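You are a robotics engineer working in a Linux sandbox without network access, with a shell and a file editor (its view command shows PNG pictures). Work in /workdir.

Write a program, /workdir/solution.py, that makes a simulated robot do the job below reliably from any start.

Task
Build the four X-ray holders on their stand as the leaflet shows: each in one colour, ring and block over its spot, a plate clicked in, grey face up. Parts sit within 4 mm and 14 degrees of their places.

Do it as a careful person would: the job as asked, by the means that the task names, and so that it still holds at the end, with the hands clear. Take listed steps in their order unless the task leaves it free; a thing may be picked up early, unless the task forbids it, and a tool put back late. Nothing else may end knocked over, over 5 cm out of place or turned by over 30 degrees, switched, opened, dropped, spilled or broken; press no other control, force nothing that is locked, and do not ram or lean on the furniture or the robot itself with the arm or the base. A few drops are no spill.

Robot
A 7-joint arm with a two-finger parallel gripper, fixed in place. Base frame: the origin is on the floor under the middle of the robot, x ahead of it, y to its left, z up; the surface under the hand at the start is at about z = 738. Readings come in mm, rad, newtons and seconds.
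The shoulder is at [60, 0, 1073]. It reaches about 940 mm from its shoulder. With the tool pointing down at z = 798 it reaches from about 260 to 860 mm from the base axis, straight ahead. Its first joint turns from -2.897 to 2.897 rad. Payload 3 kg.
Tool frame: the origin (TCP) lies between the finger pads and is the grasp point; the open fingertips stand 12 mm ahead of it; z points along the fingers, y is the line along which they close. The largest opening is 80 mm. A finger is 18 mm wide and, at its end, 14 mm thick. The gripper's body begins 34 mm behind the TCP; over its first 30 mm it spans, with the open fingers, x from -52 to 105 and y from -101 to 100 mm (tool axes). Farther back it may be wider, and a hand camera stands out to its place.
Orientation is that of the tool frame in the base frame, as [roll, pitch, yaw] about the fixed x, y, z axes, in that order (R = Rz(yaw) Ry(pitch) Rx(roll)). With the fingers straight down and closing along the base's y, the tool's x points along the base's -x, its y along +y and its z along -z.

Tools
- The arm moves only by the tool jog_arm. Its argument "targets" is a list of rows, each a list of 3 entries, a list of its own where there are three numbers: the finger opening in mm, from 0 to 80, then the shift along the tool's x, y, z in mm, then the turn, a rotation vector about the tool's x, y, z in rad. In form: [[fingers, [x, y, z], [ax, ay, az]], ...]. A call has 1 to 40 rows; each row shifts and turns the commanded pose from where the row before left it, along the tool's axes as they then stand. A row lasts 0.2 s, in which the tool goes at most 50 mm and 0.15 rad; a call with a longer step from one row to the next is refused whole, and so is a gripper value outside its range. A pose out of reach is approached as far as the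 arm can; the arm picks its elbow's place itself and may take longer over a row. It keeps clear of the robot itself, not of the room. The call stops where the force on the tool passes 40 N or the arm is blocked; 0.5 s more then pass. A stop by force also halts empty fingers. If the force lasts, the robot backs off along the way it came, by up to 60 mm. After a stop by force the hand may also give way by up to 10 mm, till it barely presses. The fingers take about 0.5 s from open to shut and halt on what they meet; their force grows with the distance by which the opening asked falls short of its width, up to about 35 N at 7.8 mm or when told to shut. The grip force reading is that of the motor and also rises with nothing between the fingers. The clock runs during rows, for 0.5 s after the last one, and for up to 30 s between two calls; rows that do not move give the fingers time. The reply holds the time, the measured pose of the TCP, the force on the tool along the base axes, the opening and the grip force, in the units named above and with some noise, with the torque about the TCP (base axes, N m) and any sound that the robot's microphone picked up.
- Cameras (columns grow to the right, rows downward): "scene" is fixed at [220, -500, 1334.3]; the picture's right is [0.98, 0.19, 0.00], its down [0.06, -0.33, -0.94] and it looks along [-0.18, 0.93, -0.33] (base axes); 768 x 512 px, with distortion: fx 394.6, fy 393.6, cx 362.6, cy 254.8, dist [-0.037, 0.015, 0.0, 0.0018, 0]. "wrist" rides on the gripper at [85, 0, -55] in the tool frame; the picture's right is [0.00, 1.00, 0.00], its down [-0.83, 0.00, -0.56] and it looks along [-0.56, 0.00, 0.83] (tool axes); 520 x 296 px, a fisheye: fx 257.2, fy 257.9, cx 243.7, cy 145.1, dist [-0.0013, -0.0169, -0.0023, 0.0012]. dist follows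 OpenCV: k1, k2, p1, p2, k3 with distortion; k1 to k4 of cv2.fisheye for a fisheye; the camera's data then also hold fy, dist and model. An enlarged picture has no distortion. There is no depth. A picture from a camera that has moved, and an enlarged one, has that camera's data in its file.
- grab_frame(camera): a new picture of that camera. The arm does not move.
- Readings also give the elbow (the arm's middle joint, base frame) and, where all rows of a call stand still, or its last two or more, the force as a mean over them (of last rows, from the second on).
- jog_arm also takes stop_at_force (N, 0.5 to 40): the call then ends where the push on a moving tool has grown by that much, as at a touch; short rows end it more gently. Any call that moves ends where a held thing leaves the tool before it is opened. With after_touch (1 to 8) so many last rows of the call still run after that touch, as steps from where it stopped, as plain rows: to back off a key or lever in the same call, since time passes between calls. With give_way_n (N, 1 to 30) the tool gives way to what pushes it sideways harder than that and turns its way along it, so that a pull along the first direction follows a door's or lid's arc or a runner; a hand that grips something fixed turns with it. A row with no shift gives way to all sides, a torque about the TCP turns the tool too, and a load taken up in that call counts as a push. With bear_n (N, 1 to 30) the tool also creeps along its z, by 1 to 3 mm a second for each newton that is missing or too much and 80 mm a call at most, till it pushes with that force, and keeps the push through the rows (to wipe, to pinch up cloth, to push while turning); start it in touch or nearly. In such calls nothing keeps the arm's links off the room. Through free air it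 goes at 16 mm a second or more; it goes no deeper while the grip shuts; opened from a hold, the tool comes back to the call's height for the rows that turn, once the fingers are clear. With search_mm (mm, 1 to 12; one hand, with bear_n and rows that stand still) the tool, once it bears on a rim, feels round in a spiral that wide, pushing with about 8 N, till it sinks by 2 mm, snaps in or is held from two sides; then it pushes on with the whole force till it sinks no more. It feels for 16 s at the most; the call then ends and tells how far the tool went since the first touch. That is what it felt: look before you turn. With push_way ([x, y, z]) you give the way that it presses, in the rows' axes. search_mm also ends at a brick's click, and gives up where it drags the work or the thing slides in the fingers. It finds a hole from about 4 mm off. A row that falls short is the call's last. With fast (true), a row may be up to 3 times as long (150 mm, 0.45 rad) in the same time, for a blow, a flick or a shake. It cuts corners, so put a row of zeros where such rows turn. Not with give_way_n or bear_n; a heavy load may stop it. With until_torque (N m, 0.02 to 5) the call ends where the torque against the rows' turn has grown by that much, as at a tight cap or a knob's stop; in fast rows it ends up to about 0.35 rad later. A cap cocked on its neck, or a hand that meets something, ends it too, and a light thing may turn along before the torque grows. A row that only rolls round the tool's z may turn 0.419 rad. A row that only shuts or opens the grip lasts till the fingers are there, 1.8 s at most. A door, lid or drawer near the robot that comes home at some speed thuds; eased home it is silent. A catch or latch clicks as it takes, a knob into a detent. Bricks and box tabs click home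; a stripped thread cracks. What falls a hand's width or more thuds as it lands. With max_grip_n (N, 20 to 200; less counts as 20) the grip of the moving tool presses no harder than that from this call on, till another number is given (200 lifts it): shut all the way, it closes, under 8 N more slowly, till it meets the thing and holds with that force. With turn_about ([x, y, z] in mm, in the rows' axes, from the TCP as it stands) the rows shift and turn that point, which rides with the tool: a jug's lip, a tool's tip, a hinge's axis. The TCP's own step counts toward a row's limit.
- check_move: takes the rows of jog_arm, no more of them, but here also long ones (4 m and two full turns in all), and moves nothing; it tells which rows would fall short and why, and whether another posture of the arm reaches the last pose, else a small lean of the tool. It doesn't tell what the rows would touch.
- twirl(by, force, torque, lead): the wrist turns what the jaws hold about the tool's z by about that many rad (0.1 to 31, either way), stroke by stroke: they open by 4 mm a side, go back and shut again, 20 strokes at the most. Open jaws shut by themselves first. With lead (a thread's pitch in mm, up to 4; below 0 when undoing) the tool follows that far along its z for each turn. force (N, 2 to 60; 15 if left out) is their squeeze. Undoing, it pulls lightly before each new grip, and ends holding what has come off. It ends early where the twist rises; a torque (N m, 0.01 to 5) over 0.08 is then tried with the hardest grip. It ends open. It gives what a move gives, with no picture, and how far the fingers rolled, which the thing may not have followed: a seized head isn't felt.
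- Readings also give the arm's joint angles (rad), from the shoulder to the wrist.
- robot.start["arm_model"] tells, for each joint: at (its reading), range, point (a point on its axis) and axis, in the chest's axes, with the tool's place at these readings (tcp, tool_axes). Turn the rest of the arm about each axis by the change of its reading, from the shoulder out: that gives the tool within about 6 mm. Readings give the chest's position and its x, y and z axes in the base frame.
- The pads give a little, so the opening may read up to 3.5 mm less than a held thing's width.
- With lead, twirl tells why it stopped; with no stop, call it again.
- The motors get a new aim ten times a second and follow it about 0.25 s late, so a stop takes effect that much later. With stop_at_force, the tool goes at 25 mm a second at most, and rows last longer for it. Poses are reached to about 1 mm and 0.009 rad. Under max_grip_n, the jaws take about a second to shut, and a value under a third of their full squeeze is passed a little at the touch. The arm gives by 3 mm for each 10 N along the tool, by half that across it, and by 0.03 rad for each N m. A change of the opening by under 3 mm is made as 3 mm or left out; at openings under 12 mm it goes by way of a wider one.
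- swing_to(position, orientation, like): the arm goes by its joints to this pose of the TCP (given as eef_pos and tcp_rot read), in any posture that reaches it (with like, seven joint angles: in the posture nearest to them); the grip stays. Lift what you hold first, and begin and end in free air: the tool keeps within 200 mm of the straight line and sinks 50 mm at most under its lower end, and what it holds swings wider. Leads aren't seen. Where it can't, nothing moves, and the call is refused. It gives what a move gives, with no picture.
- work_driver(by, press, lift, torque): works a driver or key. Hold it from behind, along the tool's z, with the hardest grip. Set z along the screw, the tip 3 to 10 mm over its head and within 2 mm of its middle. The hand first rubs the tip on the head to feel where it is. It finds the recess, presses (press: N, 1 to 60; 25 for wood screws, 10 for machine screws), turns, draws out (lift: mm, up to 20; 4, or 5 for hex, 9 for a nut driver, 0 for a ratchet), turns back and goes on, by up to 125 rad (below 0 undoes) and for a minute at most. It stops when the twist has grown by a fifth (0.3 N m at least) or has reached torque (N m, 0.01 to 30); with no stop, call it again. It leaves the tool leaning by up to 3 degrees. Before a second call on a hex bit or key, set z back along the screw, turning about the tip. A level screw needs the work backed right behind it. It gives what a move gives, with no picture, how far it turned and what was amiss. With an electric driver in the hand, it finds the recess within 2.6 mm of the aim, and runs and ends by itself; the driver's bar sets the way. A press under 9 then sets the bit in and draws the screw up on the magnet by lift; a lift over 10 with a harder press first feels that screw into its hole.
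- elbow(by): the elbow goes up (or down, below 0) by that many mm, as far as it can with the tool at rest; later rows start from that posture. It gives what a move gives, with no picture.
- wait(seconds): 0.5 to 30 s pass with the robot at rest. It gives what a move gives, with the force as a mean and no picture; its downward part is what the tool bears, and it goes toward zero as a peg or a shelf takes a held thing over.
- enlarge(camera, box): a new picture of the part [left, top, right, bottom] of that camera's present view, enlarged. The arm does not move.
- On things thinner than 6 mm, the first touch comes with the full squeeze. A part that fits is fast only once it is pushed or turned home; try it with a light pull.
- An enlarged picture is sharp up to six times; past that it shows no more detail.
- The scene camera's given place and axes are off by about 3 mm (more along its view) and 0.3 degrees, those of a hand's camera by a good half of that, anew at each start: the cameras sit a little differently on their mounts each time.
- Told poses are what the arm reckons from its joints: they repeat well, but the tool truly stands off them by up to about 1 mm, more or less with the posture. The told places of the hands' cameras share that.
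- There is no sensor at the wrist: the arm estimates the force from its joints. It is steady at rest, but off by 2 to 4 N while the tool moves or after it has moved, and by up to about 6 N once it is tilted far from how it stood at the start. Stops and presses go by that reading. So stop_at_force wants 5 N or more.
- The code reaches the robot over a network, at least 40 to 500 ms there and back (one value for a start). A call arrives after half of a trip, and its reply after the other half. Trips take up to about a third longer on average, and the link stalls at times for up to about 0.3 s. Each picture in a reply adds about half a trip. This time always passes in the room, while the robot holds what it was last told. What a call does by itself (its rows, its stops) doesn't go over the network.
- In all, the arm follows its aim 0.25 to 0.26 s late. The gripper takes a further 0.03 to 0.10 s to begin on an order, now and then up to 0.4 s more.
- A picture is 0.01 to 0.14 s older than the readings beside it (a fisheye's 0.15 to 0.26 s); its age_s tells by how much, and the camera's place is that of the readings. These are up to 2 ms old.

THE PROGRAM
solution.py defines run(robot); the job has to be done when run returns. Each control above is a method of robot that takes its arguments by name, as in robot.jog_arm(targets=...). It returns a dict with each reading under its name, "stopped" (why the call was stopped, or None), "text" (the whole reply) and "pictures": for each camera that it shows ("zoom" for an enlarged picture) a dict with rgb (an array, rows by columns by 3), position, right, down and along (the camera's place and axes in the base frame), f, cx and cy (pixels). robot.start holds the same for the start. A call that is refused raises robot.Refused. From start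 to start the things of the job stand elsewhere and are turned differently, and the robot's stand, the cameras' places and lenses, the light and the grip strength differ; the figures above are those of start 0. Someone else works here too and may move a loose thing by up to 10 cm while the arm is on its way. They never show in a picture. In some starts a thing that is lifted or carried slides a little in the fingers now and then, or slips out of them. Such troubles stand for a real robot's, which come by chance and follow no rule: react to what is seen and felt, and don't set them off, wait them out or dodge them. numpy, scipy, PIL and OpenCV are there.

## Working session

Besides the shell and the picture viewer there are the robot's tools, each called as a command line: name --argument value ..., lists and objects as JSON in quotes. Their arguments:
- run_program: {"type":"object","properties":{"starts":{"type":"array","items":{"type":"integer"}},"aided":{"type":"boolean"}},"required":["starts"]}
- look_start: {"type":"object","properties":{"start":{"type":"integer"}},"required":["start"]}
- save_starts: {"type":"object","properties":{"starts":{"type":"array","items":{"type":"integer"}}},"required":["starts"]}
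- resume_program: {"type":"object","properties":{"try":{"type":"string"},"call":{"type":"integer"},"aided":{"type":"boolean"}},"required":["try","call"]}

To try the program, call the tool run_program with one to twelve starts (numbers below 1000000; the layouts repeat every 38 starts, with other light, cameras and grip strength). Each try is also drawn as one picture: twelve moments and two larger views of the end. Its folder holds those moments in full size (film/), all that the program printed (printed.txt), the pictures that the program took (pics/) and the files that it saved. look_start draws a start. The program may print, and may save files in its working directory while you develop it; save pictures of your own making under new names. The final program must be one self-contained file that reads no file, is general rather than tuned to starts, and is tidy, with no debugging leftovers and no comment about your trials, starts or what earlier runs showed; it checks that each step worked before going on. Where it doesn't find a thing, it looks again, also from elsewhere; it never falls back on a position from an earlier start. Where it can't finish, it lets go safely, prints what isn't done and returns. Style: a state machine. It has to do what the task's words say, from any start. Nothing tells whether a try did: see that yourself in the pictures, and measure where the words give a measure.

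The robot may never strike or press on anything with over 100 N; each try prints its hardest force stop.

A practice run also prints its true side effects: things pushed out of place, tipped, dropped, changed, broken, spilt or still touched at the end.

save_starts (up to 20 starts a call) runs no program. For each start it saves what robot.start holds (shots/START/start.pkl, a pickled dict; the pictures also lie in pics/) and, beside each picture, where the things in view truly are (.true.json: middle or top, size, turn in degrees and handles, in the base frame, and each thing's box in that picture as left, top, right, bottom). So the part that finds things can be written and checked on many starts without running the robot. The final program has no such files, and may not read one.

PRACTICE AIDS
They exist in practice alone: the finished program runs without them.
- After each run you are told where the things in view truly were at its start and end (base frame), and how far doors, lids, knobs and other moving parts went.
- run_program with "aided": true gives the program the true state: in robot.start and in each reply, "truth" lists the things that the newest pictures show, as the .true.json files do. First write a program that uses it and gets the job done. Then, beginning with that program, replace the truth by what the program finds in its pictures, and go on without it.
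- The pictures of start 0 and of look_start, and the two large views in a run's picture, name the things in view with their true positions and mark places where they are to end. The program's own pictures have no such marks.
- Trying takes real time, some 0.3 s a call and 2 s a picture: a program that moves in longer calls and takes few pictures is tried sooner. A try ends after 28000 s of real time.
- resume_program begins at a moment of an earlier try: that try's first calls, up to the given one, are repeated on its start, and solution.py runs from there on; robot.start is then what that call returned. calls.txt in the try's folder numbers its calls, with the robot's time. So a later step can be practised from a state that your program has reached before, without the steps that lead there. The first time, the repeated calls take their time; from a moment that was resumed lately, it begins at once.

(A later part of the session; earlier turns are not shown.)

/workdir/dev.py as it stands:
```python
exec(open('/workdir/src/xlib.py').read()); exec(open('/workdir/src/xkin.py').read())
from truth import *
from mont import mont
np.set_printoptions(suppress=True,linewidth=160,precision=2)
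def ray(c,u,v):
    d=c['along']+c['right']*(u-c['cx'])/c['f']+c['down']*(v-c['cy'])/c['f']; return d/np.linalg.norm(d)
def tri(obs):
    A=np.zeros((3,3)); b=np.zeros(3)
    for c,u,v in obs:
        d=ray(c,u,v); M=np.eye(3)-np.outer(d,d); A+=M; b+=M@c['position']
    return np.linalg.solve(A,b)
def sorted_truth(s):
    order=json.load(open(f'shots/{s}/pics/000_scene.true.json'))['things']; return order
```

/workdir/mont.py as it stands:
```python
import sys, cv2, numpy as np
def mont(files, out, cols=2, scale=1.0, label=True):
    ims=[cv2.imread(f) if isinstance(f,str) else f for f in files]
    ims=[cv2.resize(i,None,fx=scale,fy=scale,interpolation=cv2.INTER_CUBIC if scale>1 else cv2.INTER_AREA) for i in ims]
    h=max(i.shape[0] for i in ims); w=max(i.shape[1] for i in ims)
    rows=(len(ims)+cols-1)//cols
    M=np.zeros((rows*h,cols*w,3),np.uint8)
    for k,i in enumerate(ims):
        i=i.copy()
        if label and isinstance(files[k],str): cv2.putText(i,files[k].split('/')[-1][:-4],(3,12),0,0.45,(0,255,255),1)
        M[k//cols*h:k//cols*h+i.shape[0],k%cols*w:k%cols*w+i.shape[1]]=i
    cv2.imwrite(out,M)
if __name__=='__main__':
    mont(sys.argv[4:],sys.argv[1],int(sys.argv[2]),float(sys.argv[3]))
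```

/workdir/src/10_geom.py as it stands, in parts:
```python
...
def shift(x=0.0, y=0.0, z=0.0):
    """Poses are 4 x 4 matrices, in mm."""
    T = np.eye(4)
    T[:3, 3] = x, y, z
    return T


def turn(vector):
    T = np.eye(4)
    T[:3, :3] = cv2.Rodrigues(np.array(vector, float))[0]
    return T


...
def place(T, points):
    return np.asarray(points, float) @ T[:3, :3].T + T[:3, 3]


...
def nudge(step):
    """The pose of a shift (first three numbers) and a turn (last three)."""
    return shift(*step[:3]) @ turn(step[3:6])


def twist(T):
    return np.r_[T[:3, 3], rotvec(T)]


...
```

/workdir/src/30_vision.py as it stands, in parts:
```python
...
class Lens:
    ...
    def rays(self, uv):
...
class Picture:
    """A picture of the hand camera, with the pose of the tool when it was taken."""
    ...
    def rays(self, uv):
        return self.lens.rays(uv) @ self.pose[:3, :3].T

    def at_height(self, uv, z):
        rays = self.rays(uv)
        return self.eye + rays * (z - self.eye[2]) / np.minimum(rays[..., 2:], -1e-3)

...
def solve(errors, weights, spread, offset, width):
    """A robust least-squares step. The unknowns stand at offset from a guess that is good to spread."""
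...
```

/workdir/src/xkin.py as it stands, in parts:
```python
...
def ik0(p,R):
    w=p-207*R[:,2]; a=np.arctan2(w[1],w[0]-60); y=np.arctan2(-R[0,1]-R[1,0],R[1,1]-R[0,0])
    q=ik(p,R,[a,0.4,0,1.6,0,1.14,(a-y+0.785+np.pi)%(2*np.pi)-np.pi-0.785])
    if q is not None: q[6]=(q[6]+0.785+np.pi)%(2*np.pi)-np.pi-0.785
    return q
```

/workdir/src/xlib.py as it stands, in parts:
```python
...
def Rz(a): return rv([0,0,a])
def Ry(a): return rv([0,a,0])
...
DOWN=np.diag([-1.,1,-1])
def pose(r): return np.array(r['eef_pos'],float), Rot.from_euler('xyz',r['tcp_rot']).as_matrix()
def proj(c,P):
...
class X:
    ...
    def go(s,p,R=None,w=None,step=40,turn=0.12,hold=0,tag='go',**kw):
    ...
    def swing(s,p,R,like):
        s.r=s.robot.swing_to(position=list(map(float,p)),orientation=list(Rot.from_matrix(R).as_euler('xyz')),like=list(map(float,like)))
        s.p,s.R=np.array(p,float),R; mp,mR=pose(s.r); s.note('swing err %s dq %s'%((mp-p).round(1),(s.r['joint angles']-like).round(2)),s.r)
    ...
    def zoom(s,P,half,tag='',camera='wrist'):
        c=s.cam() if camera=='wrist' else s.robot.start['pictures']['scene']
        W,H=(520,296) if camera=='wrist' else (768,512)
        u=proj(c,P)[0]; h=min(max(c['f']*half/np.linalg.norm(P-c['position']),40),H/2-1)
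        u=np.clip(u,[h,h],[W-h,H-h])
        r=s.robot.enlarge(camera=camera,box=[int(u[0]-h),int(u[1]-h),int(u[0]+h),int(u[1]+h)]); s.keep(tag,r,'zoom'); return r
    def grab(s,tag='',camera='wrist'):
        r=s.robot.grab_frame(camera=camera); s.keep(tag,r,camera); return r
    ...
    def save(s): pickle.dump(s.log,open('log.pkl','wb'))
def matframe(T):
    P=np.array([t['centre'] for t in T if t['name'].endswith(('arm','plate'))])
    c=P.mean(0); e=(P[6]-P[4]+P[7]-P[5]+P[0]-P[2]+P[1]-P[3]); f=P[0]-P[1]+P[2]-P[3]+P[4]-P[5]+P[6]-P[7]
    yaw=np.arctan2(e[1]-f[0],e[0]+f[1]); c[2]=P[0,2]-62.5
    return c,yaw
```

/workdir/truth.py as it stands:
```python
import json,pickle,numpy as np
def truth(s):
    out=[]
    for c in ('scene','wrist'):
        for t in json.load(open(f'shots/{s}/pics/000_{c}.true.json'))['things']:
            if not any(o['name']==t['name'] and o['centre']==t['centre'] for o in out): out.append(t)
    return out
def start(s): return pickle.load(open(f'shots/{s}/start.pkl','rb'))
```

View /workdir/tmp/a.png

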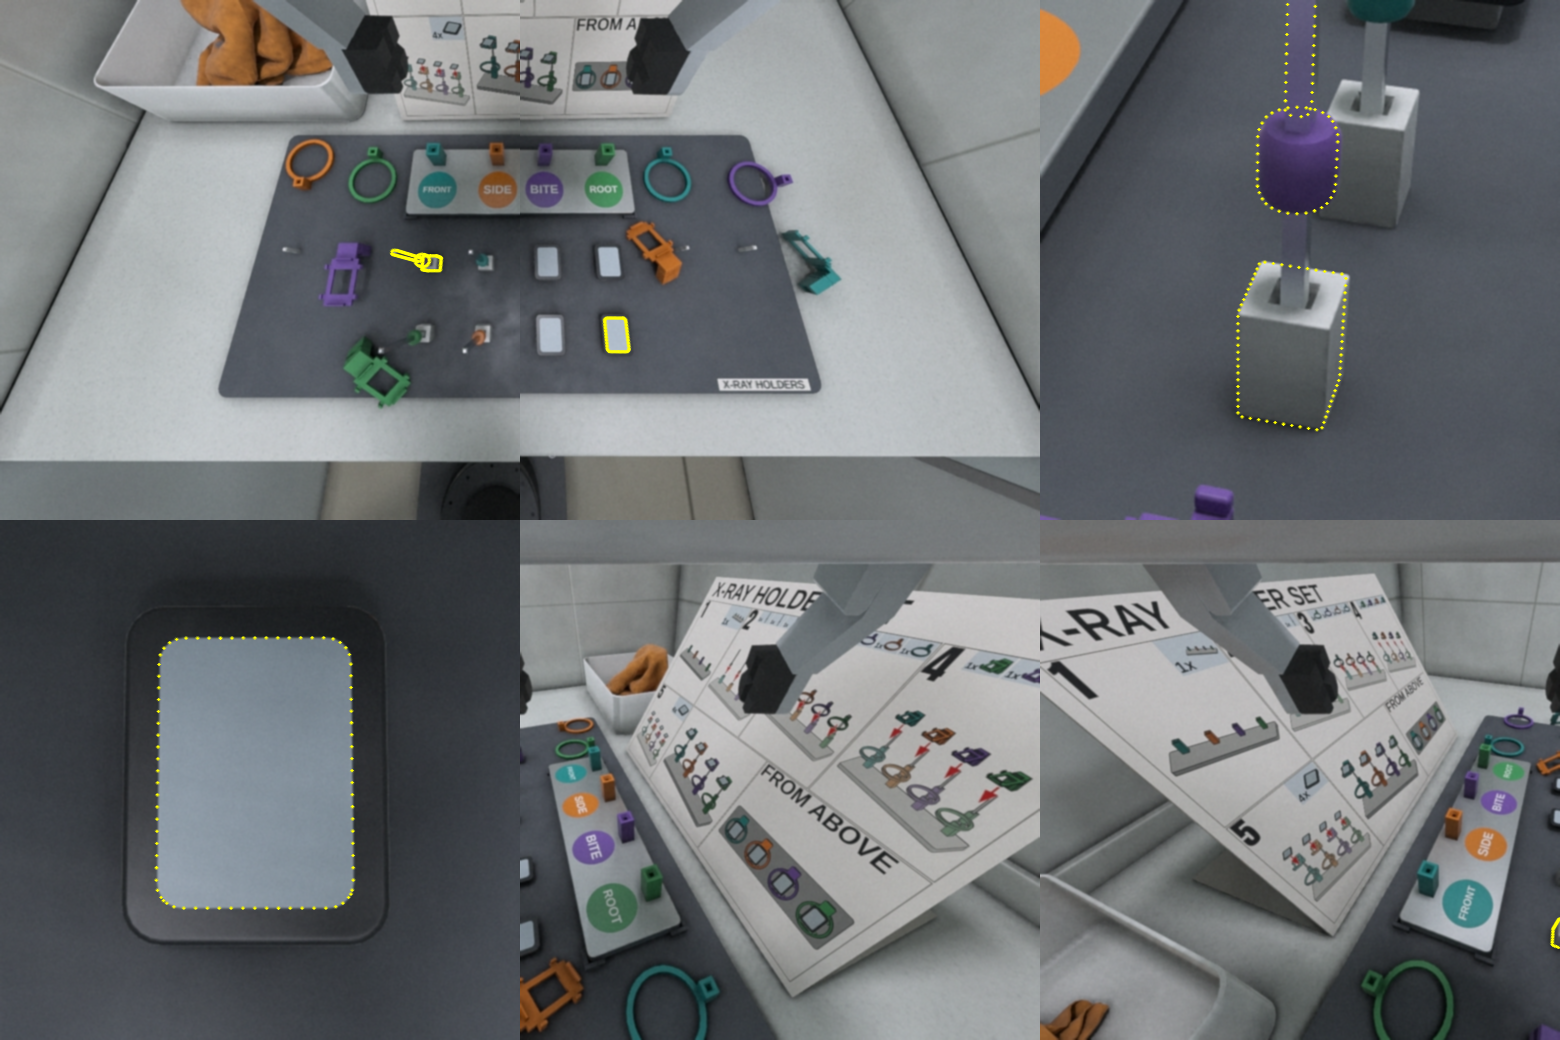

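```bash
cd /workdir; cat > tmp/t.py <<'E'
from dev2 import *
L=pickle.load(open('runs/005_start2/log.pkl','rb')); c,yaw=matframe(sorted_truth(2))
P=pickle.load(open('tmp/P.pkl','rb')); g=lambda P,k:nudge([P[k+a] for a in 'xyzabc'])
pics=[Picture(d,MOUNT@g(P,'m'),[1,1,1]) for d in L]
M=shift(*c)@turn(Z*yaw)@g(P,'s')@shift(0,0,-14); Mi=inv(M)
print('M',twist(M).round(4).tolist(),'mount',[round(P['m'+a],4) for a in 'xyzabc'])
def T(*o):
    A=np.zeros((3,3)); b=np.zeros(3)
    for i,u,v in o:
        d=pics[i].rays([519-u%520,519-v%520]); N=np.eye(3)-np.outer(d,d); A+=N; b+=N@pics[i].eye
    return place(Mi,np.linalg.solve(A,b))
def H(i,u,v,z): return place(Mi,pics[i].at_height(np.array([519-u%520,519-v%520]),M[2,3]+z))
print('leaf TL',T((8,519-439,519-436),(12,716,577)),'TR',T((8,519-39,519-436),(16,1376,574)),'BR',T((8,519-39,519-150),(12,793,997)),'BL',T((8,519-439,519-150),(16,1334,934)))
print('pegs',H(3,298,250,0),H(3,284,249,26),H(4,742,249,0),H(4,754,248,26),H(4,687,247,26))
print('mat',H(3,217,397,0),H(3,291,135,0),H(4,822,392,0),H(4,746,135,0),'bench',H(3,100,461,-10),H(3,5,410,-10),H(4,1035,388,-10))
print('stand',H(3,406,214,14),H(3,418,149,14),H(4,635,213,14),H(4,624,149,14),'brack',H(1,45,470,3),H(1,98,470,3))
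print('tub',H(3,140,121,-10),H(3,350,121,-10),[H(3,100,84,z) for z in (60,80,100)],T((3,98,80),(12,584,657)))
E
./py tmp/t.py
cat > src/e3.py <<'E'
def run(robot):
    x=X(robot); d=np.radians
    cam=robot.start['pictures']['scene']['position']
    for a in (0,90,180):
        P=np.array([520,330,1290.]); v=P-cam; az=np.arctan2(v[1],v[0])
        R=Rz(az-d(a))@DOWN
        x.go([x.p[0],x.p[1],1200]); x.swing(P,R,ik0(P,R)); x.go(P,R,hold=2)
        x.zoom(x.p+[0,0,70],130,'grip',camera='scene')
        x.zoom(x.p+[0,0,170],260,'grip',camera='scene')
    for P in ([450,200,1200],[200,450,1200]):
        R=Rz(d(45))@Ry(d(-35))@DOWN; P=np.array(P,float); x.swing(P,R,ik0(P,R)); x.go(P,R,hold=2); x.grab('room')
    x.save()
E
cat src/xlib.py src/xkin.py src/e3.py > solution.py
```

```text
M [489.9226, 525.7147, 754.7966, -0.0013, -0.0015, -0.6407] mount [np.float64(-0.2247), np.float64(-1.2179), np.float64(-0.1572), np.float64(-0.0012), np.float64(0.0024), np.float64(0.002)]
leaf TL [-187.91  223.46  255.27] TR [229.49 223.39 254.93] BR [234.59  83.34  -9.55] BL [-185.52   69.02    1.3 ]
pegs [-286.96 -116.31    0.43] [-284.85 -118.41   26.42] [ 290.09 -117.46   -0.61] [ 285.37 -119.51   25.4 ] [ 205.99 -118.24   25.54]
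mat [-335.6  -272.08    0.4 ] [-337.36   45.3     0.64] [ 337.55 -271.69   -0.8 ] [338.44  45.45  -0.57] bench [-447.34 -331.39   -9.45] [-572.61 -286.78   -9.19] [ 587.43 -270.6   -11.25]
stand [-152.14  -73.85   14.22] [-147.58   16.12   14.28] [154.85 -73.82  13.67] [152.38  16.59  13.74] brack [-159.23  -77.04    3.23] [-140.63  -77.06    3.19]
tub [-578.1    74.65   -8.91] [-263.71   73.92   -9.47] [array([-553.66,   87.95,   61.05]), array([-520.62,   72.75,   80.98]), array([-487.58,   57.55,  100.91])] [-524.4    76.83   80.89]
```

run_program --starts '[0]' --aided true

```text
start 0: the program ran to its end; ended at 33 s after 21 calls; force stops 0; side effects: none; picture: runs/006_start0/film.png
truly, at the start (base frame, mm): teal collared arm middle [525.0, 470.0, 810.0], turned -45.0 degrees; teal aiming ring middle [789.0, 370.0, 757.0], turned -45.0 degrees; teal holder block middle [669.0, 149.0, 749.0], turned -69.0 degrees; orange collared arm middle [473.0, 417.0, 810.0], turned -45.0 degrees; orange aiming ring middle [461.0, 748.0, 757.0], turned -38.0 degrees; orange holder block middle [689.0, 277.0, 754.0], turned 27.0 degrees; purple collared arm middle [479.0, 516.0, 810.0], turned -45.0 degrees; purple aiming ring middle [884.0, 251.0, 753.0], turned -177.0 degrees; purple holder block middle [347.0, 537.0, 754.0], turned -41.0 degrees; green collared arm middle [426.0, 463.0, 810.0], turned -45.0 degrees; green aiming ring middle [438.0, 629.0, 757.0], turned 81.0 degrees; green holder block middle [300.0, 608.0, 754.0], turned -87.0 degrees; sleeved plate middle [589.0, 407.0, 758.0], turned -45.0 degrees; sleeved plate middle [533.0, 350.0, 758.0], turned -45.0 degrees; sleeved plate middle [643.0, 354.0, 758.0], turned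 -45.0 degrees; sleeved plate middle [586.0, 297.0, 758.0], turned -45.0 degrees
truly, at the end (base frame, mm): teal collared arm middle [525.0, 470.0, 810.0], turned -45.0 degrees; teal aiming ring middle [789.0, 370.0, 757.0], turned -45.0 degrees; teal holder block middle [669.0, 149.0, 749.0], turned -69.0 degrees; orange collared arm middle [473.0, 417.0, 810.0], turned -45.0 degrees; orange aiming ring middle [461.0, 748.0, 757.0], turned -38.0 degrees; orange holder block middle [689.0, 277.0, 754.0], turned 27.0 degrees; purple collared arm middle [479.0, 516.0, 810.0], turned -45.0 degrees; purple aiming ring middle [884.0, 251.0, 753.0], turned -177.0 degrees; purple holder block middle [347.0, 537.0, 754.0], turned -41.0 degrees; green collared arm middle [426.0, 463.0, 810.0], turned -45.0 degrees; green aiming ring middle [438.0, 629.0, 757.0], turned 81.0 degrees; green holder block middle [300.0, 608.0, 754.0], turned -87.0 degrees; sleeved plate middle [589.0, 407.0, 758.0], turned -45.0 degrees; sleeved plate middle [533.0, 350.0, 758.0], turned -45.0 degrees; sleeved plate middle [643.0, 354.0, 758.0], turned -45.0 degrees; sleeved plate middle [586.0, 297.0, 758.0], turned -45.0 degrees
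go err [-0.4 -0.4  0.5] t 1.4 [189.7, 515.2, 1200.5] [3.14, 0.0, 3.142] F [0.9, 0.3, 0.6] M [0.03, 0.22, -0.11] w 80.0 0.0 None []
swing err [-0.4 -0.5  0.5] dq [ 0.26  0.   -0.27 -0.    0.02  0.   -0.01] t 4.8 [519.6, 329.5, 1290.5] [3.136, 0.002, -1.92] F [0.2, -1.1, 0.9] M [0.08, 0.17, -0.09] w 80.0 0.1 None []
go err [-0.6 -0.2  0.3] t 6.0 [519.4, 329.8, 1290.3] [3.138, 0.002, -1.921] F [0.2, -1.1, 0.9] M [0.07, 0.18, -0.09] w 80.0 0.1 None []
go err [ 0.5  0.2 -0.4] t 7.7 [520.5, 330.2, 1199.6] [3.138, 0.0, -1.921] F [2.5, -1.1, 0.7] M [0.26, 0.21, -0.04] w 80.0 0.0 None []
swing err [0.3 0.3 0.3] dq [ 0.23  0.   -0.24 -0.    0.01  0.   -0.01] t 10.7 [520.3, 330.3, 1290.3] [-3.14, 0.0, 2.796] F [2.1, -0.1, 1.1] M [0.1, 0.16, -0.21] w 80.0 0.0 None []
go err [0.2 0.3 0.1] t 11.9 [520.2, 330.3, 1290.1] [-3.14, 0.0, 2.798] F [2.0, -0.1, 1.1] M [0.11, 0.14, -0.22] w 80.0 0.1 None []
go err [-0.5 -0.1  0.3] t 13.6 [519.5, 329.9, 1200.3] [3.142, 0.002, 2.796] F [0.4, -1.3, 0.0] M [0.33, 0.01, -0.05] w 80.0 0.1 None []
swing err [-0.3 -0.1 -0.3] dq [-1.1   0.09  1.22 -0.   -0.15  0.01  0.1 ] t 20.6 [519.7, 329.9, 1289.7] [-3.14, 0.0, 1.222] F [-0.1, -0.9, 0.6] M [0.21, 0.02, -0.01] w 80.0 0.1 None []
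go err [-0.3  0.  -0.4] t 21.8 [519.7, 330.0, 1289.6] [-3.14, 0.0, 1.222] F [0.1, -0.9, 0.5] M [0.22, 0.04, -0.01] w 80.0 0.0 None []
swing err [ 0.2  0.2 -0.5] dq [ 0.   -0.    0.    0.01  0.   -0.01  0.  ] t 27.3 [450.2, 200.2, 1199.5] [-3.14, 0.616, -2.358] F [2.4, 0.7, -0.1] M [0.01, 0.36, 0.14] w 80.0 0.0 None []
go err [ 0.2  0.3 -0.5] t 28.5 [450.2, 200.3, 1199.5] [-3.14, 0.614, -2.356] F [2.4, 0.7, -0.3] M [0.02, 0.36, 0.14] w 80.0 0.0 None []
swing err [-0.2  0.1 -0.1] dq [-0.    0.    0.   -0.    0.01  0.01 -0.01] t 31.5 [199.8, 450.1, 1199.9] [-3.139, 0.604, -2.354] F [3.0, 1.3, 0.8] M [-0.02, 0.35, 0.1] w 80.0 0.0 None []
go err [ 0.1 -0.1  0.1] t 32.8 [200.1, 449.9, 1200.1] [-3.141, 0.604, -2.354] F [3.0, 1.7, 0.9] M [-0.06, 0.34, 0.06] w 80.0 0.0 None []
```

```bash
cd /workdir; cat > tmp/t.py <<'E'
from dev import *
L=pickle.load(open('runs/006_start0/log.pkl','rb')); ims=[]
def rect(d,ax,half,z0,k,step):
    p,R=pose(d['read']); U,V=np.meshgrid(np.arange(-half,half,k),np.arange(z0-2*half,z0,k))
    P=p+U.reshape(-1,1)*R[:,ax]+V.reshape(-1,1)*R[:,2]; uv=proj(d,P).astype(np.float32)
    im=cv2.remap(d['rgb'][:,:,::-1],uv[:,0].reshape(U.shape),uv[:,1].reshape(U.shape),1)
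    for u in range(-300,301,step):
        for v in range(-600,101,step): cv2.circle(im,(int((u+half)/k),int((v-z0+2*half)/k)),1 if u%100 or v%100 else 3,(0,0,255),-1)
    return im
ims=[rect(L[2],0,130,40,.5,20),rect(L[0],1,130,40,.5,20),rect(L[4],1,130,40,.5,20),rect(L[3],0,260,60,1,50)]
c,yaw=matframe(sorted_truth(0)); m=lambda P:Rz(-yaw)@(P-c)-[2.5,172,0]
cam=start(0)['pictures']['scene']
for d in L[6:]:
    im=d['rgb'][:,:,::-1].copy()
    for y,z in ((370,0),(370,500),(370,600),(170,500),(170,600)):
        for u in proj(d,[c+Rz(yaw)@[x,y+172,z] for x in range(-600,601,50)]): cv2.circle(im,tuple(u.astype(int)),1,(0,0,255) if y>200 else (255,0,0),-1)
    ims.append(im[::-1,::-1])
mont(ims,'tmp/a.png',3)
for u,v,n in ((490,88,'shelf front left'),(767,78,'shelf front'),(563,120,'bracket foot')):
    r=ray(cam,u,v); print(n,[m(cam['position']+r*t).round() for t in (1200,1400,1600,1800)])
E
./py tmp/t.py
```

```text
shelf front left [array([-344., -111.,  658.]), array([-470.,   43.,  670.]), array([-597.,  198.,  682.]), array([-724.,  352.,  694.])]
shelf front [array([151., 131., 660.]), array([107., 325., 672.]), array([ 63., 520., 684.]), array([ 19., 715., 696.])]
bracket foot [array([-189.,   -1.,  577.]), array([-290.,  172.,  576.]), array([-391.,  344.,  574.]), array([-492.,  517.,  573.])]
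```

View /workdir/tmp/a.png

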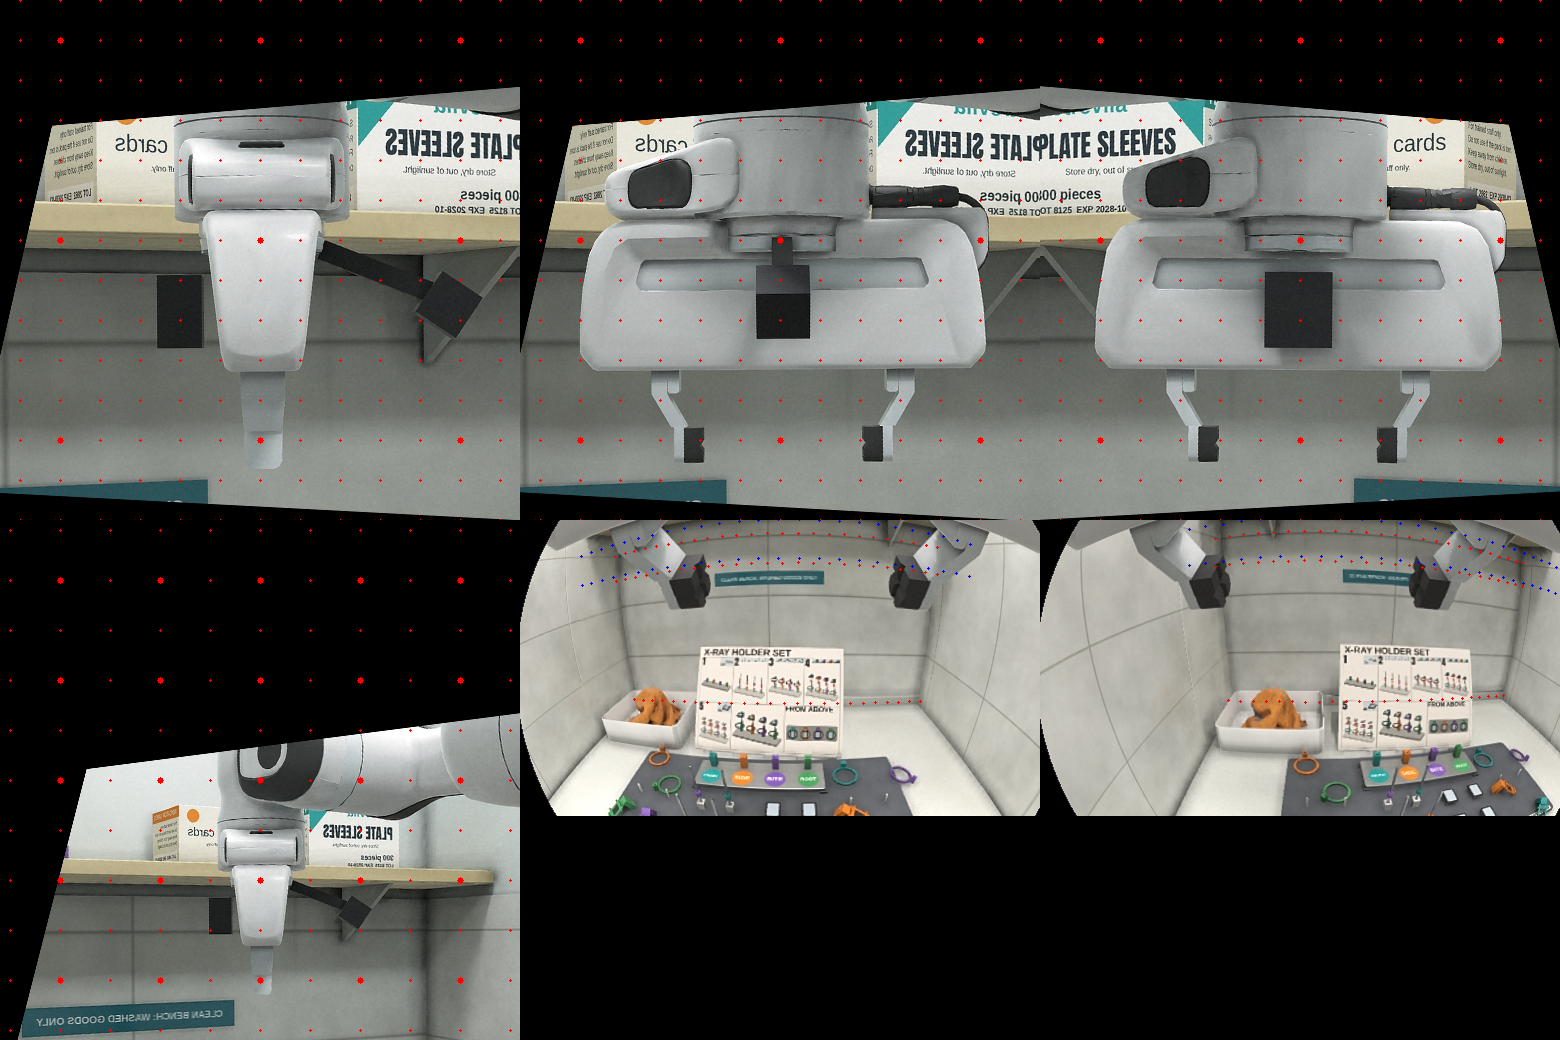

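```bash
cd /workdir; cat > src/e4.py <<'E'
def run(robot):
    x=X(robot); d=np.radians
    c=np.array([489.92, 525.71, 754.8]); RM=Rz(-0.6407)
    M=lambda *p: c+RM@np.array(p,float)
    def note(tag,r):
        p=RM.T@(np.array(r['eef_pos'])-c)
        print(tag.split(' err')[0],'t',r['clock'],p.round(1),'cmdz %.1f'%(x.p[2]-c[2]),'F',(RM.T@r['force']).round(1),'w',r['width'],r['finger_force'],r['stopped'],{k:v for k,v in r.items() if k not in robot.start and 'allow' not in k})
    x.note=note
    def tr(n):
        for t in x.r['truth']:
            if t['name']==n: print('   TRUTH',n,(RM.T@(np.array(t['centre'])-c)).round(1),t['yaw'],t['tilt'])
    def tool(t,flip=False): return RM@Rz(np.pi/2)@Ry(-d(t))@DOWN@Rz(np.pi*flip)
    def at(P,R): return P-3*R[:,2]
    def hop(P,R):
        x.go([x.p[0],x.p[1],c[2]+270],tag='up'); hi=np.array([P[0],P[1],c[2]+270]); x.swing(hi,R,ik0(hi,R)); x.go(P,R,hold=2,tag='down')
    def push(n,step):
        for i in range(n):
            r=x.go(x.p-[0,0,step],hold=1,tag='push')
            if r['force'][2]>27: break
    R=tool(25)
    hop(at(M(-116,-133,150),R),R); x.go(at(M(-116,-133,113),R),w=30,hold=1); x.go(x.p,w=0,hold=2,tag='shut')
    x.go(x.p+[0,0,30],step=10,tag='lift')
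    hop(at(M(39,0,50+113+8),R),R); x.zoom(M(39,0,75),45); x.grab()
    x.go(x.p-[0,0,8]); push(16,3); x.go(x.p,w=30,hold=2,tag='open'); x.grab(); x.zoom(M(39,0,60),30); x.go(x.p+[0,0,30]); tr('purple collared arm')
    hop(at(M(-208.2,11.8,60),R),R); x.zoom(M(-208,-15,5),50); x.go(at(M(-208.2,11.8,15),R),step=15,hold=1); x.go(x.p,w=0,hold=2,tag='shut')
    hop(at(M(39,0,145+15+8),R),R); x.zoom(M(39,-10,150),45); tr('green aiming ring')
    x.go(x.p-[0,0,8]); push(12,4); x.zoom(x.p,45); x.go(x.p,w=30,hold=2,tag='open'); x.go(x.p+[0,0,50]); x.grab(); x.go(x.p); tr('green aiming ring')
    R=tool(10); x.w=40
    hop(at(M(-205.3,-118.5,70),R),R); x.go(at(M(-205.3,-118.5,32),R),step=15,hold=1); x.go(x.p,w=0,hold=2,tag='shut'); x.go(x.p+[0,0,30],step=10,tag='lift')
    hop(at(M(39,0,145+26+8),R),R); x.zoom(M(39,-10,165),45); tr('purple holder block')
    x.go(x.p-[0,0,8]); push(16,2.5); x.go(x.p,w=40,hold=2,tag='open'); x.go(x.p+[0,0,50]); x.grab(); x.go(x.p); tr('purple holder block')
    x.w=50
    hop(at(M(114.6,-213,50),R),R); x.go(at(M(114.6,-213,13),R),step=15,hold=1); x.go(x.p,w=0,hold=5,tag='shut',max_grip_n=20)
    hop(at(M(39,-36,172),R),R); x.zoom(M(39,-36,160),45); x.go(x.p-[0,0,8]); push(18,1.2); x.zoom(x.p,45); x.go(x.p,w=50,hold=2,tag='open'); x.go(x.p+[0,0,50]); x.zoom(M(39,-36,155),45); x.go(x.p); tr('purple holder block'); tr('sleeved plate')
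    x.go(x.p+[-80,-80,100]); x.zoom(M(39,-20,100),70,camera='scene')
    x.save()
E
cat src/xlib.py src/xkin.py src/e4.py > solution.py
```

```text
(no output)
```

run_program --starts '[2]' --aided true

```text
start 2: the program ran to its end; ended at 172 s after 126 calls; force stops 0; side effects: none; picture: runs/007_start2/film.png
truly, at the start (base frame, mm): teal collared arm middle [370.0, 449.0, 817.0], turned -37.0 degrees; teal aiming ring middle [645.0, 386.0, 764.0], turned -37.0 degrees; teal holder block middle [695.0, 207.0, 760.0], turned 177.0 degrees; orange collared arm middle [325.0, 389.0, 817.0], turned -37.0 degrees; orange aiming ring middle [250.0, 704.0, 764.0], turned 147.0 degrees; orange holder block middle [556.0, 326.0, 761.0], turned 168.0 degrees; purple collared arm middle [318.0, 488.0, 817.0], turned -37.0 degrees; purple aiming ring middle [736.0, 306.0, 764.0], turned -125.0 degrees; purple holder block middle [238.0, 531.0, 779.0], turned -37.0 degrees; green collared arm middle [273.0, 427.0, 817.0], turned -37.0 degrees; green aiming ring middle [312.0, 635.0, 764.0], turned -37.0 degrees; green holder block middle [211.0, 427.0, 761.0], turned 11.0 degrees; sleeved plate middle [442.0, 395.0, 765.0], turned -37.0 degrees; sleeved plate middle [395.0, 331.0, 765.0], turned -37.0 degrees; sleeved plate middle [502.0, 350.0, 765.0], turned -37.0 degrees; sleeved plate middle [455.0, 286.0, 765.0], turned -37.0 degrees
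truly, at the end (base frame, mm): teal collared arm middle [370.0, 449.0, 817.0], turned -37.0 degrees; teal aiming ring middle [645.0, 386.0, 764.0], turned -37.0 degrees; teal holder block middle [695.0, 207.0, 760.0], turned 177.0 degrees; orange collared arm middle [325.0, 389.0, 817.0], turned -37.0 degrees; orange aiming ring middle [250.0, 704.0, 764.0], turned 147.0 degrees; orange holder block middle [556.0, 326.0, 761.0], turned 168.0 degrees; purple collared arm middle [521.0, 502.0, 831.0], turned -37.0 degrees; purple aiming ring middle [736.0, 306.0, 764.0], turned -125.0 degrees; purple holder block middle [505.0, 479.0, 890.0], turned -37.0 degrees; green collared arm middle [273.0, 427.0, 817.0], turned -37.0 degrees; green aiming ring middle [503.0, 477.0, 829.0], turned -37.0 degrees; green holder block middle [211.0, 427.0, 761.0], turned 11.0 degrees; sleeved plate middle [442.0, 395.0, 765.0], turned -37.0 degrees; sleeved plate middle [395.0, 331.0, 765.0], turned -37.0 degrees; sleeved plate middle [502.0, 350.0, 765.0], turned -37.0 degrees; sleeved plate middle [500.0, 473.0, 908.0], turned -37.0 degrees
  270.1] cmdz 270.0 F [-1.5 -1.4 -1.4] w 32.2 17.4 None {}
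swing t 137.6 [ 38.8 -36.3 270.2] cmdz 270.0 F [ 0.7 -0.5  0.2] w 32.2 17.7 None {}
down t 139.5 [ 38.7 -36.4 174.7] cmdz 175.0 F [-0.1 -0.9 -1.3] w 32.2 18.4 None {'mean force': [-0.62, -0.57, -1.37]}
go t 140.9 [ 38.8 -36.2 167.2] cmdz 167.0 F [-0.  -1.6 -0.5] w 32.2 18.5 None {}
push t 142.1 [ 39.1 -36.4 166.1] cmdz 165.8 F [-0.4 -1.5 -0.9] w 32.2 17.8 None {}
push t 143.4 [ 38.8 -36.4 164.6] cmdz 164.6 F [-0.6 -1.2 -0.7] w 32.2 18.6 None {}
push t 144.7 [ 38.9 -36.3 163.8] cmdz 163.4 F [-0.1 -0.8  0.9] w 32.2 17.8 None {}
push t 145.9 [ 38.8 -36.4 163.6] cmdz 162.2 F [-0.2 -1.2  2.2] w 32.2 17.9 None {}
push t 147.1 [ 38.9 -36.3 163.4] cmdz 161.0 F [ 0.1 -1.8  3.9] w 32.2 17.9 None {}
push t 148.3 [ 38.9 -35.8 163.2] cmdz 159.8 F [ 0.5 -2.   5.4] w 32.2 17.7 None {}
push t 149.6 [ 39.1 -36.6 161.9] cmdz 158.6 F [ 0.9 -2.   5.3] w 32.4 18.5 None {}
push t 150.8 [ 39.1 -35.5 161.3] cmdz 157.4 F [ 0.6 -2.2  5.6] w 32.2 18.0 None {}
push t 152.0 [ 39.1 -35.5 159.9] cmdz 156.2 F [ 0.2 -1.7  7.1] w 32.2 17.8 None {}
push t 153.7 [ 39.4 -35.5 158.9] cmdz 155.0 F [-0.5 -2.1  7.6] w 32.4 16.0 None {}
push t 154.9 [ 38.9 -35.3 158.6] cmdz 153.8 F [-0.  -2.8  8.4] w 32.4 16.6 None {}
push t 156.2 [ 39.8 -35.6 157.9] cmdz 152.6 F [-0.9 -2.9  9.5] w 32.4 15.8 None {}
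push t 157.4 [ 39.3 -35.6 158. ] cmdz 151.4 F [-0.4 -3.9 10.6] w 32.4 16.8 None {}
push t 158.7 [ 39.4 -35.6 157.7] cmdz 150.2 F [-1.  -5.1 13.6] w 32.4 16.2 None {}
push t 159.9 [ 39.2 -36.4 157.4] cmdz 149.0 F [-1.2 -4.6 15.1] w 32.4 16.2 None {}
push t 161.2 [ 39.1 -35.9 156.9] cmdz 147.8 F [-1.2 -6.1 15.6] w 32.4 16.5 None {}
push t 162.4 [ 39.6 -35.5 157. ] cmdz 146.6 F [-1.5 -7.4 17.3] w 32.4 16.0 None {}
push t 163.7 [ 39.  -35.9 156.1] cmdz 145.4 F [-1.3 -6.7 18.1] w 32.4 16.5 None {}
open t 167.2 [ 39.6 -35.9 159. ] cmdz 145.4 F [ 0.7 -2.  -1.3] w 50.6 0.2 None {'mean force': [-0.63, -2.01, -1.1]}
go t 168.4 [ 38.7 -36.7 195. ] cmdz 195.4 F [-0.8 -1.8 -2.2] w 50.6 0.1 None {}
go t 170.0 [ 38.6 -36.6 195.2] cmdz 195.4 F [-0.9 -1.5 -1.8] w 50.6 0.1 None {'mean force': [-1.63, -0.74, -1.88]}
   TRUTH purple holder block [ 40.  -28.4 135.2] -37.0 2
   TRUTH sleeved plate [  39.7 -133.4   10.2] -37.0 0
   TRUTH sleeved plate [  40.3 -212.8   10.2] -37.0 0
   TRUTH sleeved plate [ 114.7 -133.6   10.2] -37.0 0
   TRUTH sleeved plate [ 39.6 -36.2 153.2] -37.0 8
go t 171.6 [  22.7 -148.   295.4] cmdz 295.4 F [ 1.   0.2 -0.7] w 50.6 0.0 None {}
```

```bash
cd /workdir; grep -vE "^(up|swing)" runs/007_start2/printed.txt | sed "s/{'mean force[^}]*}//; s/None {}//; s/ None//" | head -76; python3 - <<'E'
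import pickle,cv2
from mont import mont
L=pickle.load(open('runs/007_start2/log.pkl','rb'))
mont([d['rgb'][::-1,::-1,::-1] if d['rgb'].shape[1]==520 else d['rgb'][:,124:644,::-1] for d in L if 'model' not in d],'tmp/a.png',3)
E
```

```text
down t 5.4 [-116.1 -134.4  152.9] cmdz 152.7 F [-0.1 -1.8 -1.3] w 80.0 0.0 
go t 6.6 [-116.4 -134.6  116. ] cmdz 115.7 F [ 0.2 -1.1 -0.9] w 29.7 0.1 
shut t 8.2 [-115.6 -134.4  116.1] cmdz 115.7 F [-0.9 -2.  -0.9] w 3.9 26.9 
lift t 9.7 [-115.8 -134.4  146.1] cmdz 145.7 F [-0.8 -0.9 -3.4] w 3.9 26.7 
down t 14.8 [ 39.2  -1.1 173.4] cmdz 173.7 F [ 0.2 -2.   1.8] w 3.9 27.2 
go t 16.8 [ 39.   -1.1 165.3] cmdz 165.7 F [-0.9 -0.7  0.5] w 3.9 27.1 
push t 18.1 [ 39.1  -1.  162.9] cmdz 162.7 F [-0.2 -0.3 -0.3] w 3.9 26.8 
push t 19.3 [ 39.1  -1.1 159.5] cmdz 159.7 F [-1.3 -1.3 -0.8] w 3.9 26.6 
push t 20.5 [ 39.   -1.  156.4] cmdz 156.7 F [-0.4 -1.5 -0.9] w 3.9 27.0 
push t 21.6 [ 38.8  -1.  153.4] cmdz 153.7 F [-0.1 -1.8 -1.1] w 3.9 26.9 
push t 22.9 [ 38.9  -1.5 151. ] cmdz 150.7 F [-0.7 -2.4 -0.5] w 3.9 27.2 
push t 24.1 [ 38.7  -1.4 148. ] cmdz 147.7 F [ 0.1 -2.1 -0.2] w 3.9 27.4 
push t 25.3 [ 38.7  -1.4 144.9] cmdz 144.7 F [-1.  -2.2  0.1] w 3.9 27.3 
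push t 26.5 [ 38.6  -1.3 141.4] cmdz 141.7 F [-0.4 -2.1  0. ] w 3.9 27.6 
push t 27.7 [ 38.6  -1.3 138.4] cmdz 138.7 F [-0.1 -1.  -0.2] w 3.9 27.0 
push t 28.9 [ 38.4  -1.5 135.4] cmdz 135.7 F [-0.2 -0.8  0. ] w 3.9 26.8 
push t 30.1 [ 38.7  -2.2 132.5] cmdz 132.7 F [-1.3  0.2 -0.2] w 3.9 27.5 
push t 31.3 [ 38.7  -2.2 130.2] cmdz 129.7 F [-1.1 -0.7  0.9] w 3.9 27.4 
push t 32.5 [ 38.8  -2.2 130.2] cmdz 126.7 F [-1.  -1.5  5.3] w 3.9 27.0 
push t 33.8 [ 38.7  -1.8 130.2] cmdz 123.7 F [-1.4 -2.4 10.3] w 3.9 27.0 
push t 35.0 [ 39.   -0.8 130. ] cmdz 120.7 F [-1.8 -3.1 14.8] w 3.9 27.1 
push t 36.2 [ 39.   -0.8 130. ] cmdz 117.7 F [-1.7 -3.1 19.3] w 3.9 26.9 
open t 38.4 [ 38.7  -0.8 130. ] cmdz 117.7 F [-1.  -1.3  0. ] w 29.9 0.1 
go t 40.4 [ 38.9  -1.5 147.2] cmdz 147.7 F [-0.5 -1.6 -1.1] w 29.9 0.0 
   TRUTH purple collared arm [39.1 -0.4 76.2] -37.0 0
down t 47.8 [-207.7   10.2   62.6] cmdz 62.7 F [ 1.8 -0.4  0.3] w 29.9 0.0 
go t 49.8 [-208.7   11.7   21.7] cmdz 17.7 F [1.8 1.5 6.1] w 29.9 0.1 
shut t 51.5 [-208.6   11.6   21.6] cmdz 17.7 F [0.8 1.8 6.2] w 11.5 27.4 
down t 57.4 [ 39.3  -1.2 171. ] cmdz 170.7 F [-0.6 -1.8 -1.9] w 11.5 26.8 
   TRUTH green aiming ring [ 39.6 -31.2 155.2] -37.0 5
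go t 58.8 [ 39.3  -1.  162.7] cmdz 162.7 F [-0.6 -0.6 -0.5] w 11.5 27.0 
push t 60.1 [ 39.   -1.2 158.7] cmdz 158.7 F [-0.6 -1.1 -0.5] w 11.5 26.7 
push t 61.3 [ 39.3  -1.1 154.9] cmdz 154.7 F [-1.  -1.4 -0.3] w 11.5 26.7 
push t 62.6 [ 39.1  -1.1 151. ] cmdz 150.7 F [-0.4 -1.4 -0.8] w 11.5 26.8 
push t 63.8 [ 39.3  -0.9 150.1] cmdz 146.7 F [-0.5 -2.7  5. ] w 11.5 26.7 
push t 65.0 [ 38.8  -0.7 149.9] cmdz 142.7 F [-0.5 -2.7 10.5] w 11.5 27.0 
push t 66.3 [ 39.6  -0.8 148.9] cmdz 138.7 F [-0.8 -3.5 15.2] w 11.5 26.8 
push t 67.5 [ 38.9  -1.7 135. ] cmdz 134.7 F [ 0.1 -1.1 -1.2] w 11.5 27.0 
push t 68.7 [ 38.9  -1.7 130.9] cmdz 130.7 F [ 0.3 -0.5 -1.3] w 11.5 27.1 
push t 70.0 [ 38.9  -1.8 126.6] cmdz 126.7 F [-0.1 -0.1 -2.4] w 11.5 26.7 
push t 71.2 [ 39.1  -1.5 122.6] cmdz 122.7 F [-0.1 -0.5 -1.1] w 11.5 26.7 
push t 72.4 [ 39.1  -1.5 119. ] cmdz 118.7 F [-0.3 -0.9 -1.4] w 11.5 27.8 
push t 73.6 [ 39.3  -1.4 114.6] cmdz 114.7 F [-0.2 -1.4 -1.2] w 11.5 26.9 
open t 75.8 [ 39.3  -1.4 114.8] cmdz 114.7 F [-0.2 -1.4 -1. ] w 30.6 0.1 
go t 77.0 [ 39.1  -1.6 164.7] cmdz 164.7 F [-0.4 -1.4 -0.8] w 30.6 0.0 
go t 78.5 [ 39.2  -1.3 165. ] cmdz 164.7 F [-0.1 -1.3 -0.8] w 30.6 0.0 
   TRUTH green aiming ring [ 39.6 -31.2  74.2] -37.0 3
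down t 85.4 [-205.2 -118.6   73. ] cmdz 73.0 F [ 1.7  0.5 -0.6] w 40.5 0.0 
go t 87.0 [-205.3 -118.5   35.8] cmdz 35.0 F [ 1.2 -1.2  0.1] w 40.5 0.0 
shut t 88.7 [-205.4 -118.4   35.5] cmdz 35.0 F [ 0.9 -0.9  0.7] w 21.6 27.0 
lift t 90.1 [-205.1 -119.    64.9] cmdz 65.0 F [ 0.3 -0.4 -0.8] w 21.6 27.1 
down t 97.1 [ 38.7  -0.3 181.8] cmdz 182.0 F [-1.5 -1.9 -1.3] w 21.6 27.2 
   TRUTH purple holder block [ 39.4 -27.6 169.2] -37.0 4
go t 98.5 [ 38.8  -0.2 174.7] cmdz 174.0 F [-0.  -0.1 -0.4] w 21.6 26.9 
push t 99.8 [ 38.7  -0.  171.1] cmdz 171.5 F [-0.8 -1.4  0.3] w 21.6 27.1 
push t 101.0 [ 38.9  -0.2 169.2] cmdz 169.0 F [-0.6 -0.9  0.1] w 21.6 26.9 
push t 102.2 [ 38.8  -0.2 166.8] cmdz 166.5 F [-0.8 -1.   0.5] w 21.6 27.4 
push t 103.4 [ 38.7  -0.3 163.9] cmdz 164.0 F [ 0.1 -0.3  1. ] w 21.6 27.3 
push t 104.6 [ 38.7  -0.  161.1] cmdz 161.5 F [-0.2 -0.2  1.3] w 21.6 27.5 
push t 105.8 [3.880e+01 1.000e-01 1.596e+02] cmdz 159.0 F [-0.3 -0.4  1.6] w 21.6 27.2 
push t 107.0 [ 39.    0.2 159.4] cmdz 156.5 F [-0.5 -1.1  6.1] w 21.6 27.5 
push t 108.2 [ 39.1   0.4 159.2] cmdz 154.0 F [-0.5 -2.   9.3] w 21.6 27.2 
push t 109.5 [ 39.5   0.5 159. ] cmdz 151.5 F [-0.5 -2.7 12.4] w 21.6 26.2 
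push t 110.7 [ 39.4   0.9 158.6] cmdz 149.0 F [ 0.2 -2.4 15.9] w 21.6 26.6 
push t 111.9 [ 39.3   0.7 157.9] cmdz 146.5 F [ 0.1 -2.8 18.5] w 21.6 26.8 
push t 113.2 [ 39.6   1.2 154.7] cmdz 144.0 F [ 0.1 -2.6 17.2] w 21.6 26.8 
push t 114.4 [ 39.    0.7 146.4] cmdz 141.5 F [-0.9 -1.2  9. ] w 21.6 26.7 
push t 115.6 [ 39.5   0.7 146.3] cmdz 139.0 F [-1.4 -1.5 12.2] w 21.6 27.0 
push t 116.8 [ 39.    1.1 146.3] cmdz 136.5 F [-0.6 -3.1 17.3] w 21.6 27.5 
push t 118.0 [ 39.4   1.  146.2] cmdz 134.0 F [-0.9 -2.9 20.8] w 21.6 27.8 
open t 120.2 [ 39.2   0.8 145.5] cmdz 134.0 F [-0.7 -0.6  0.3] w 39.8 0.2 
go t 121.4 [ 39.1  -0.3 184. ] cmdz 184.0 F [-0.1 -1.4 -1.5] w 39.8 0.1 
go t 123.0 [ 3.870e+01 -1.000e-01  1.837e+02] cmdz 184.0 F [-0.5 -1.2 -1.5] w 39.8 0.0 
   TRUTH purple holder block [ 39.2 -29.  135.2] -37.0 2
down t 129.1 [ 114.4 -213.3   53.4] cmdz 53.0 F [ 0.8 -0.1 -1.9] w 49.7 0.1 
go t 130.7 [ 114.6 -213.4   16.4] cmdz 16.0 F [-1.  -0.9 -0.3] w 49.7 0.0 
```

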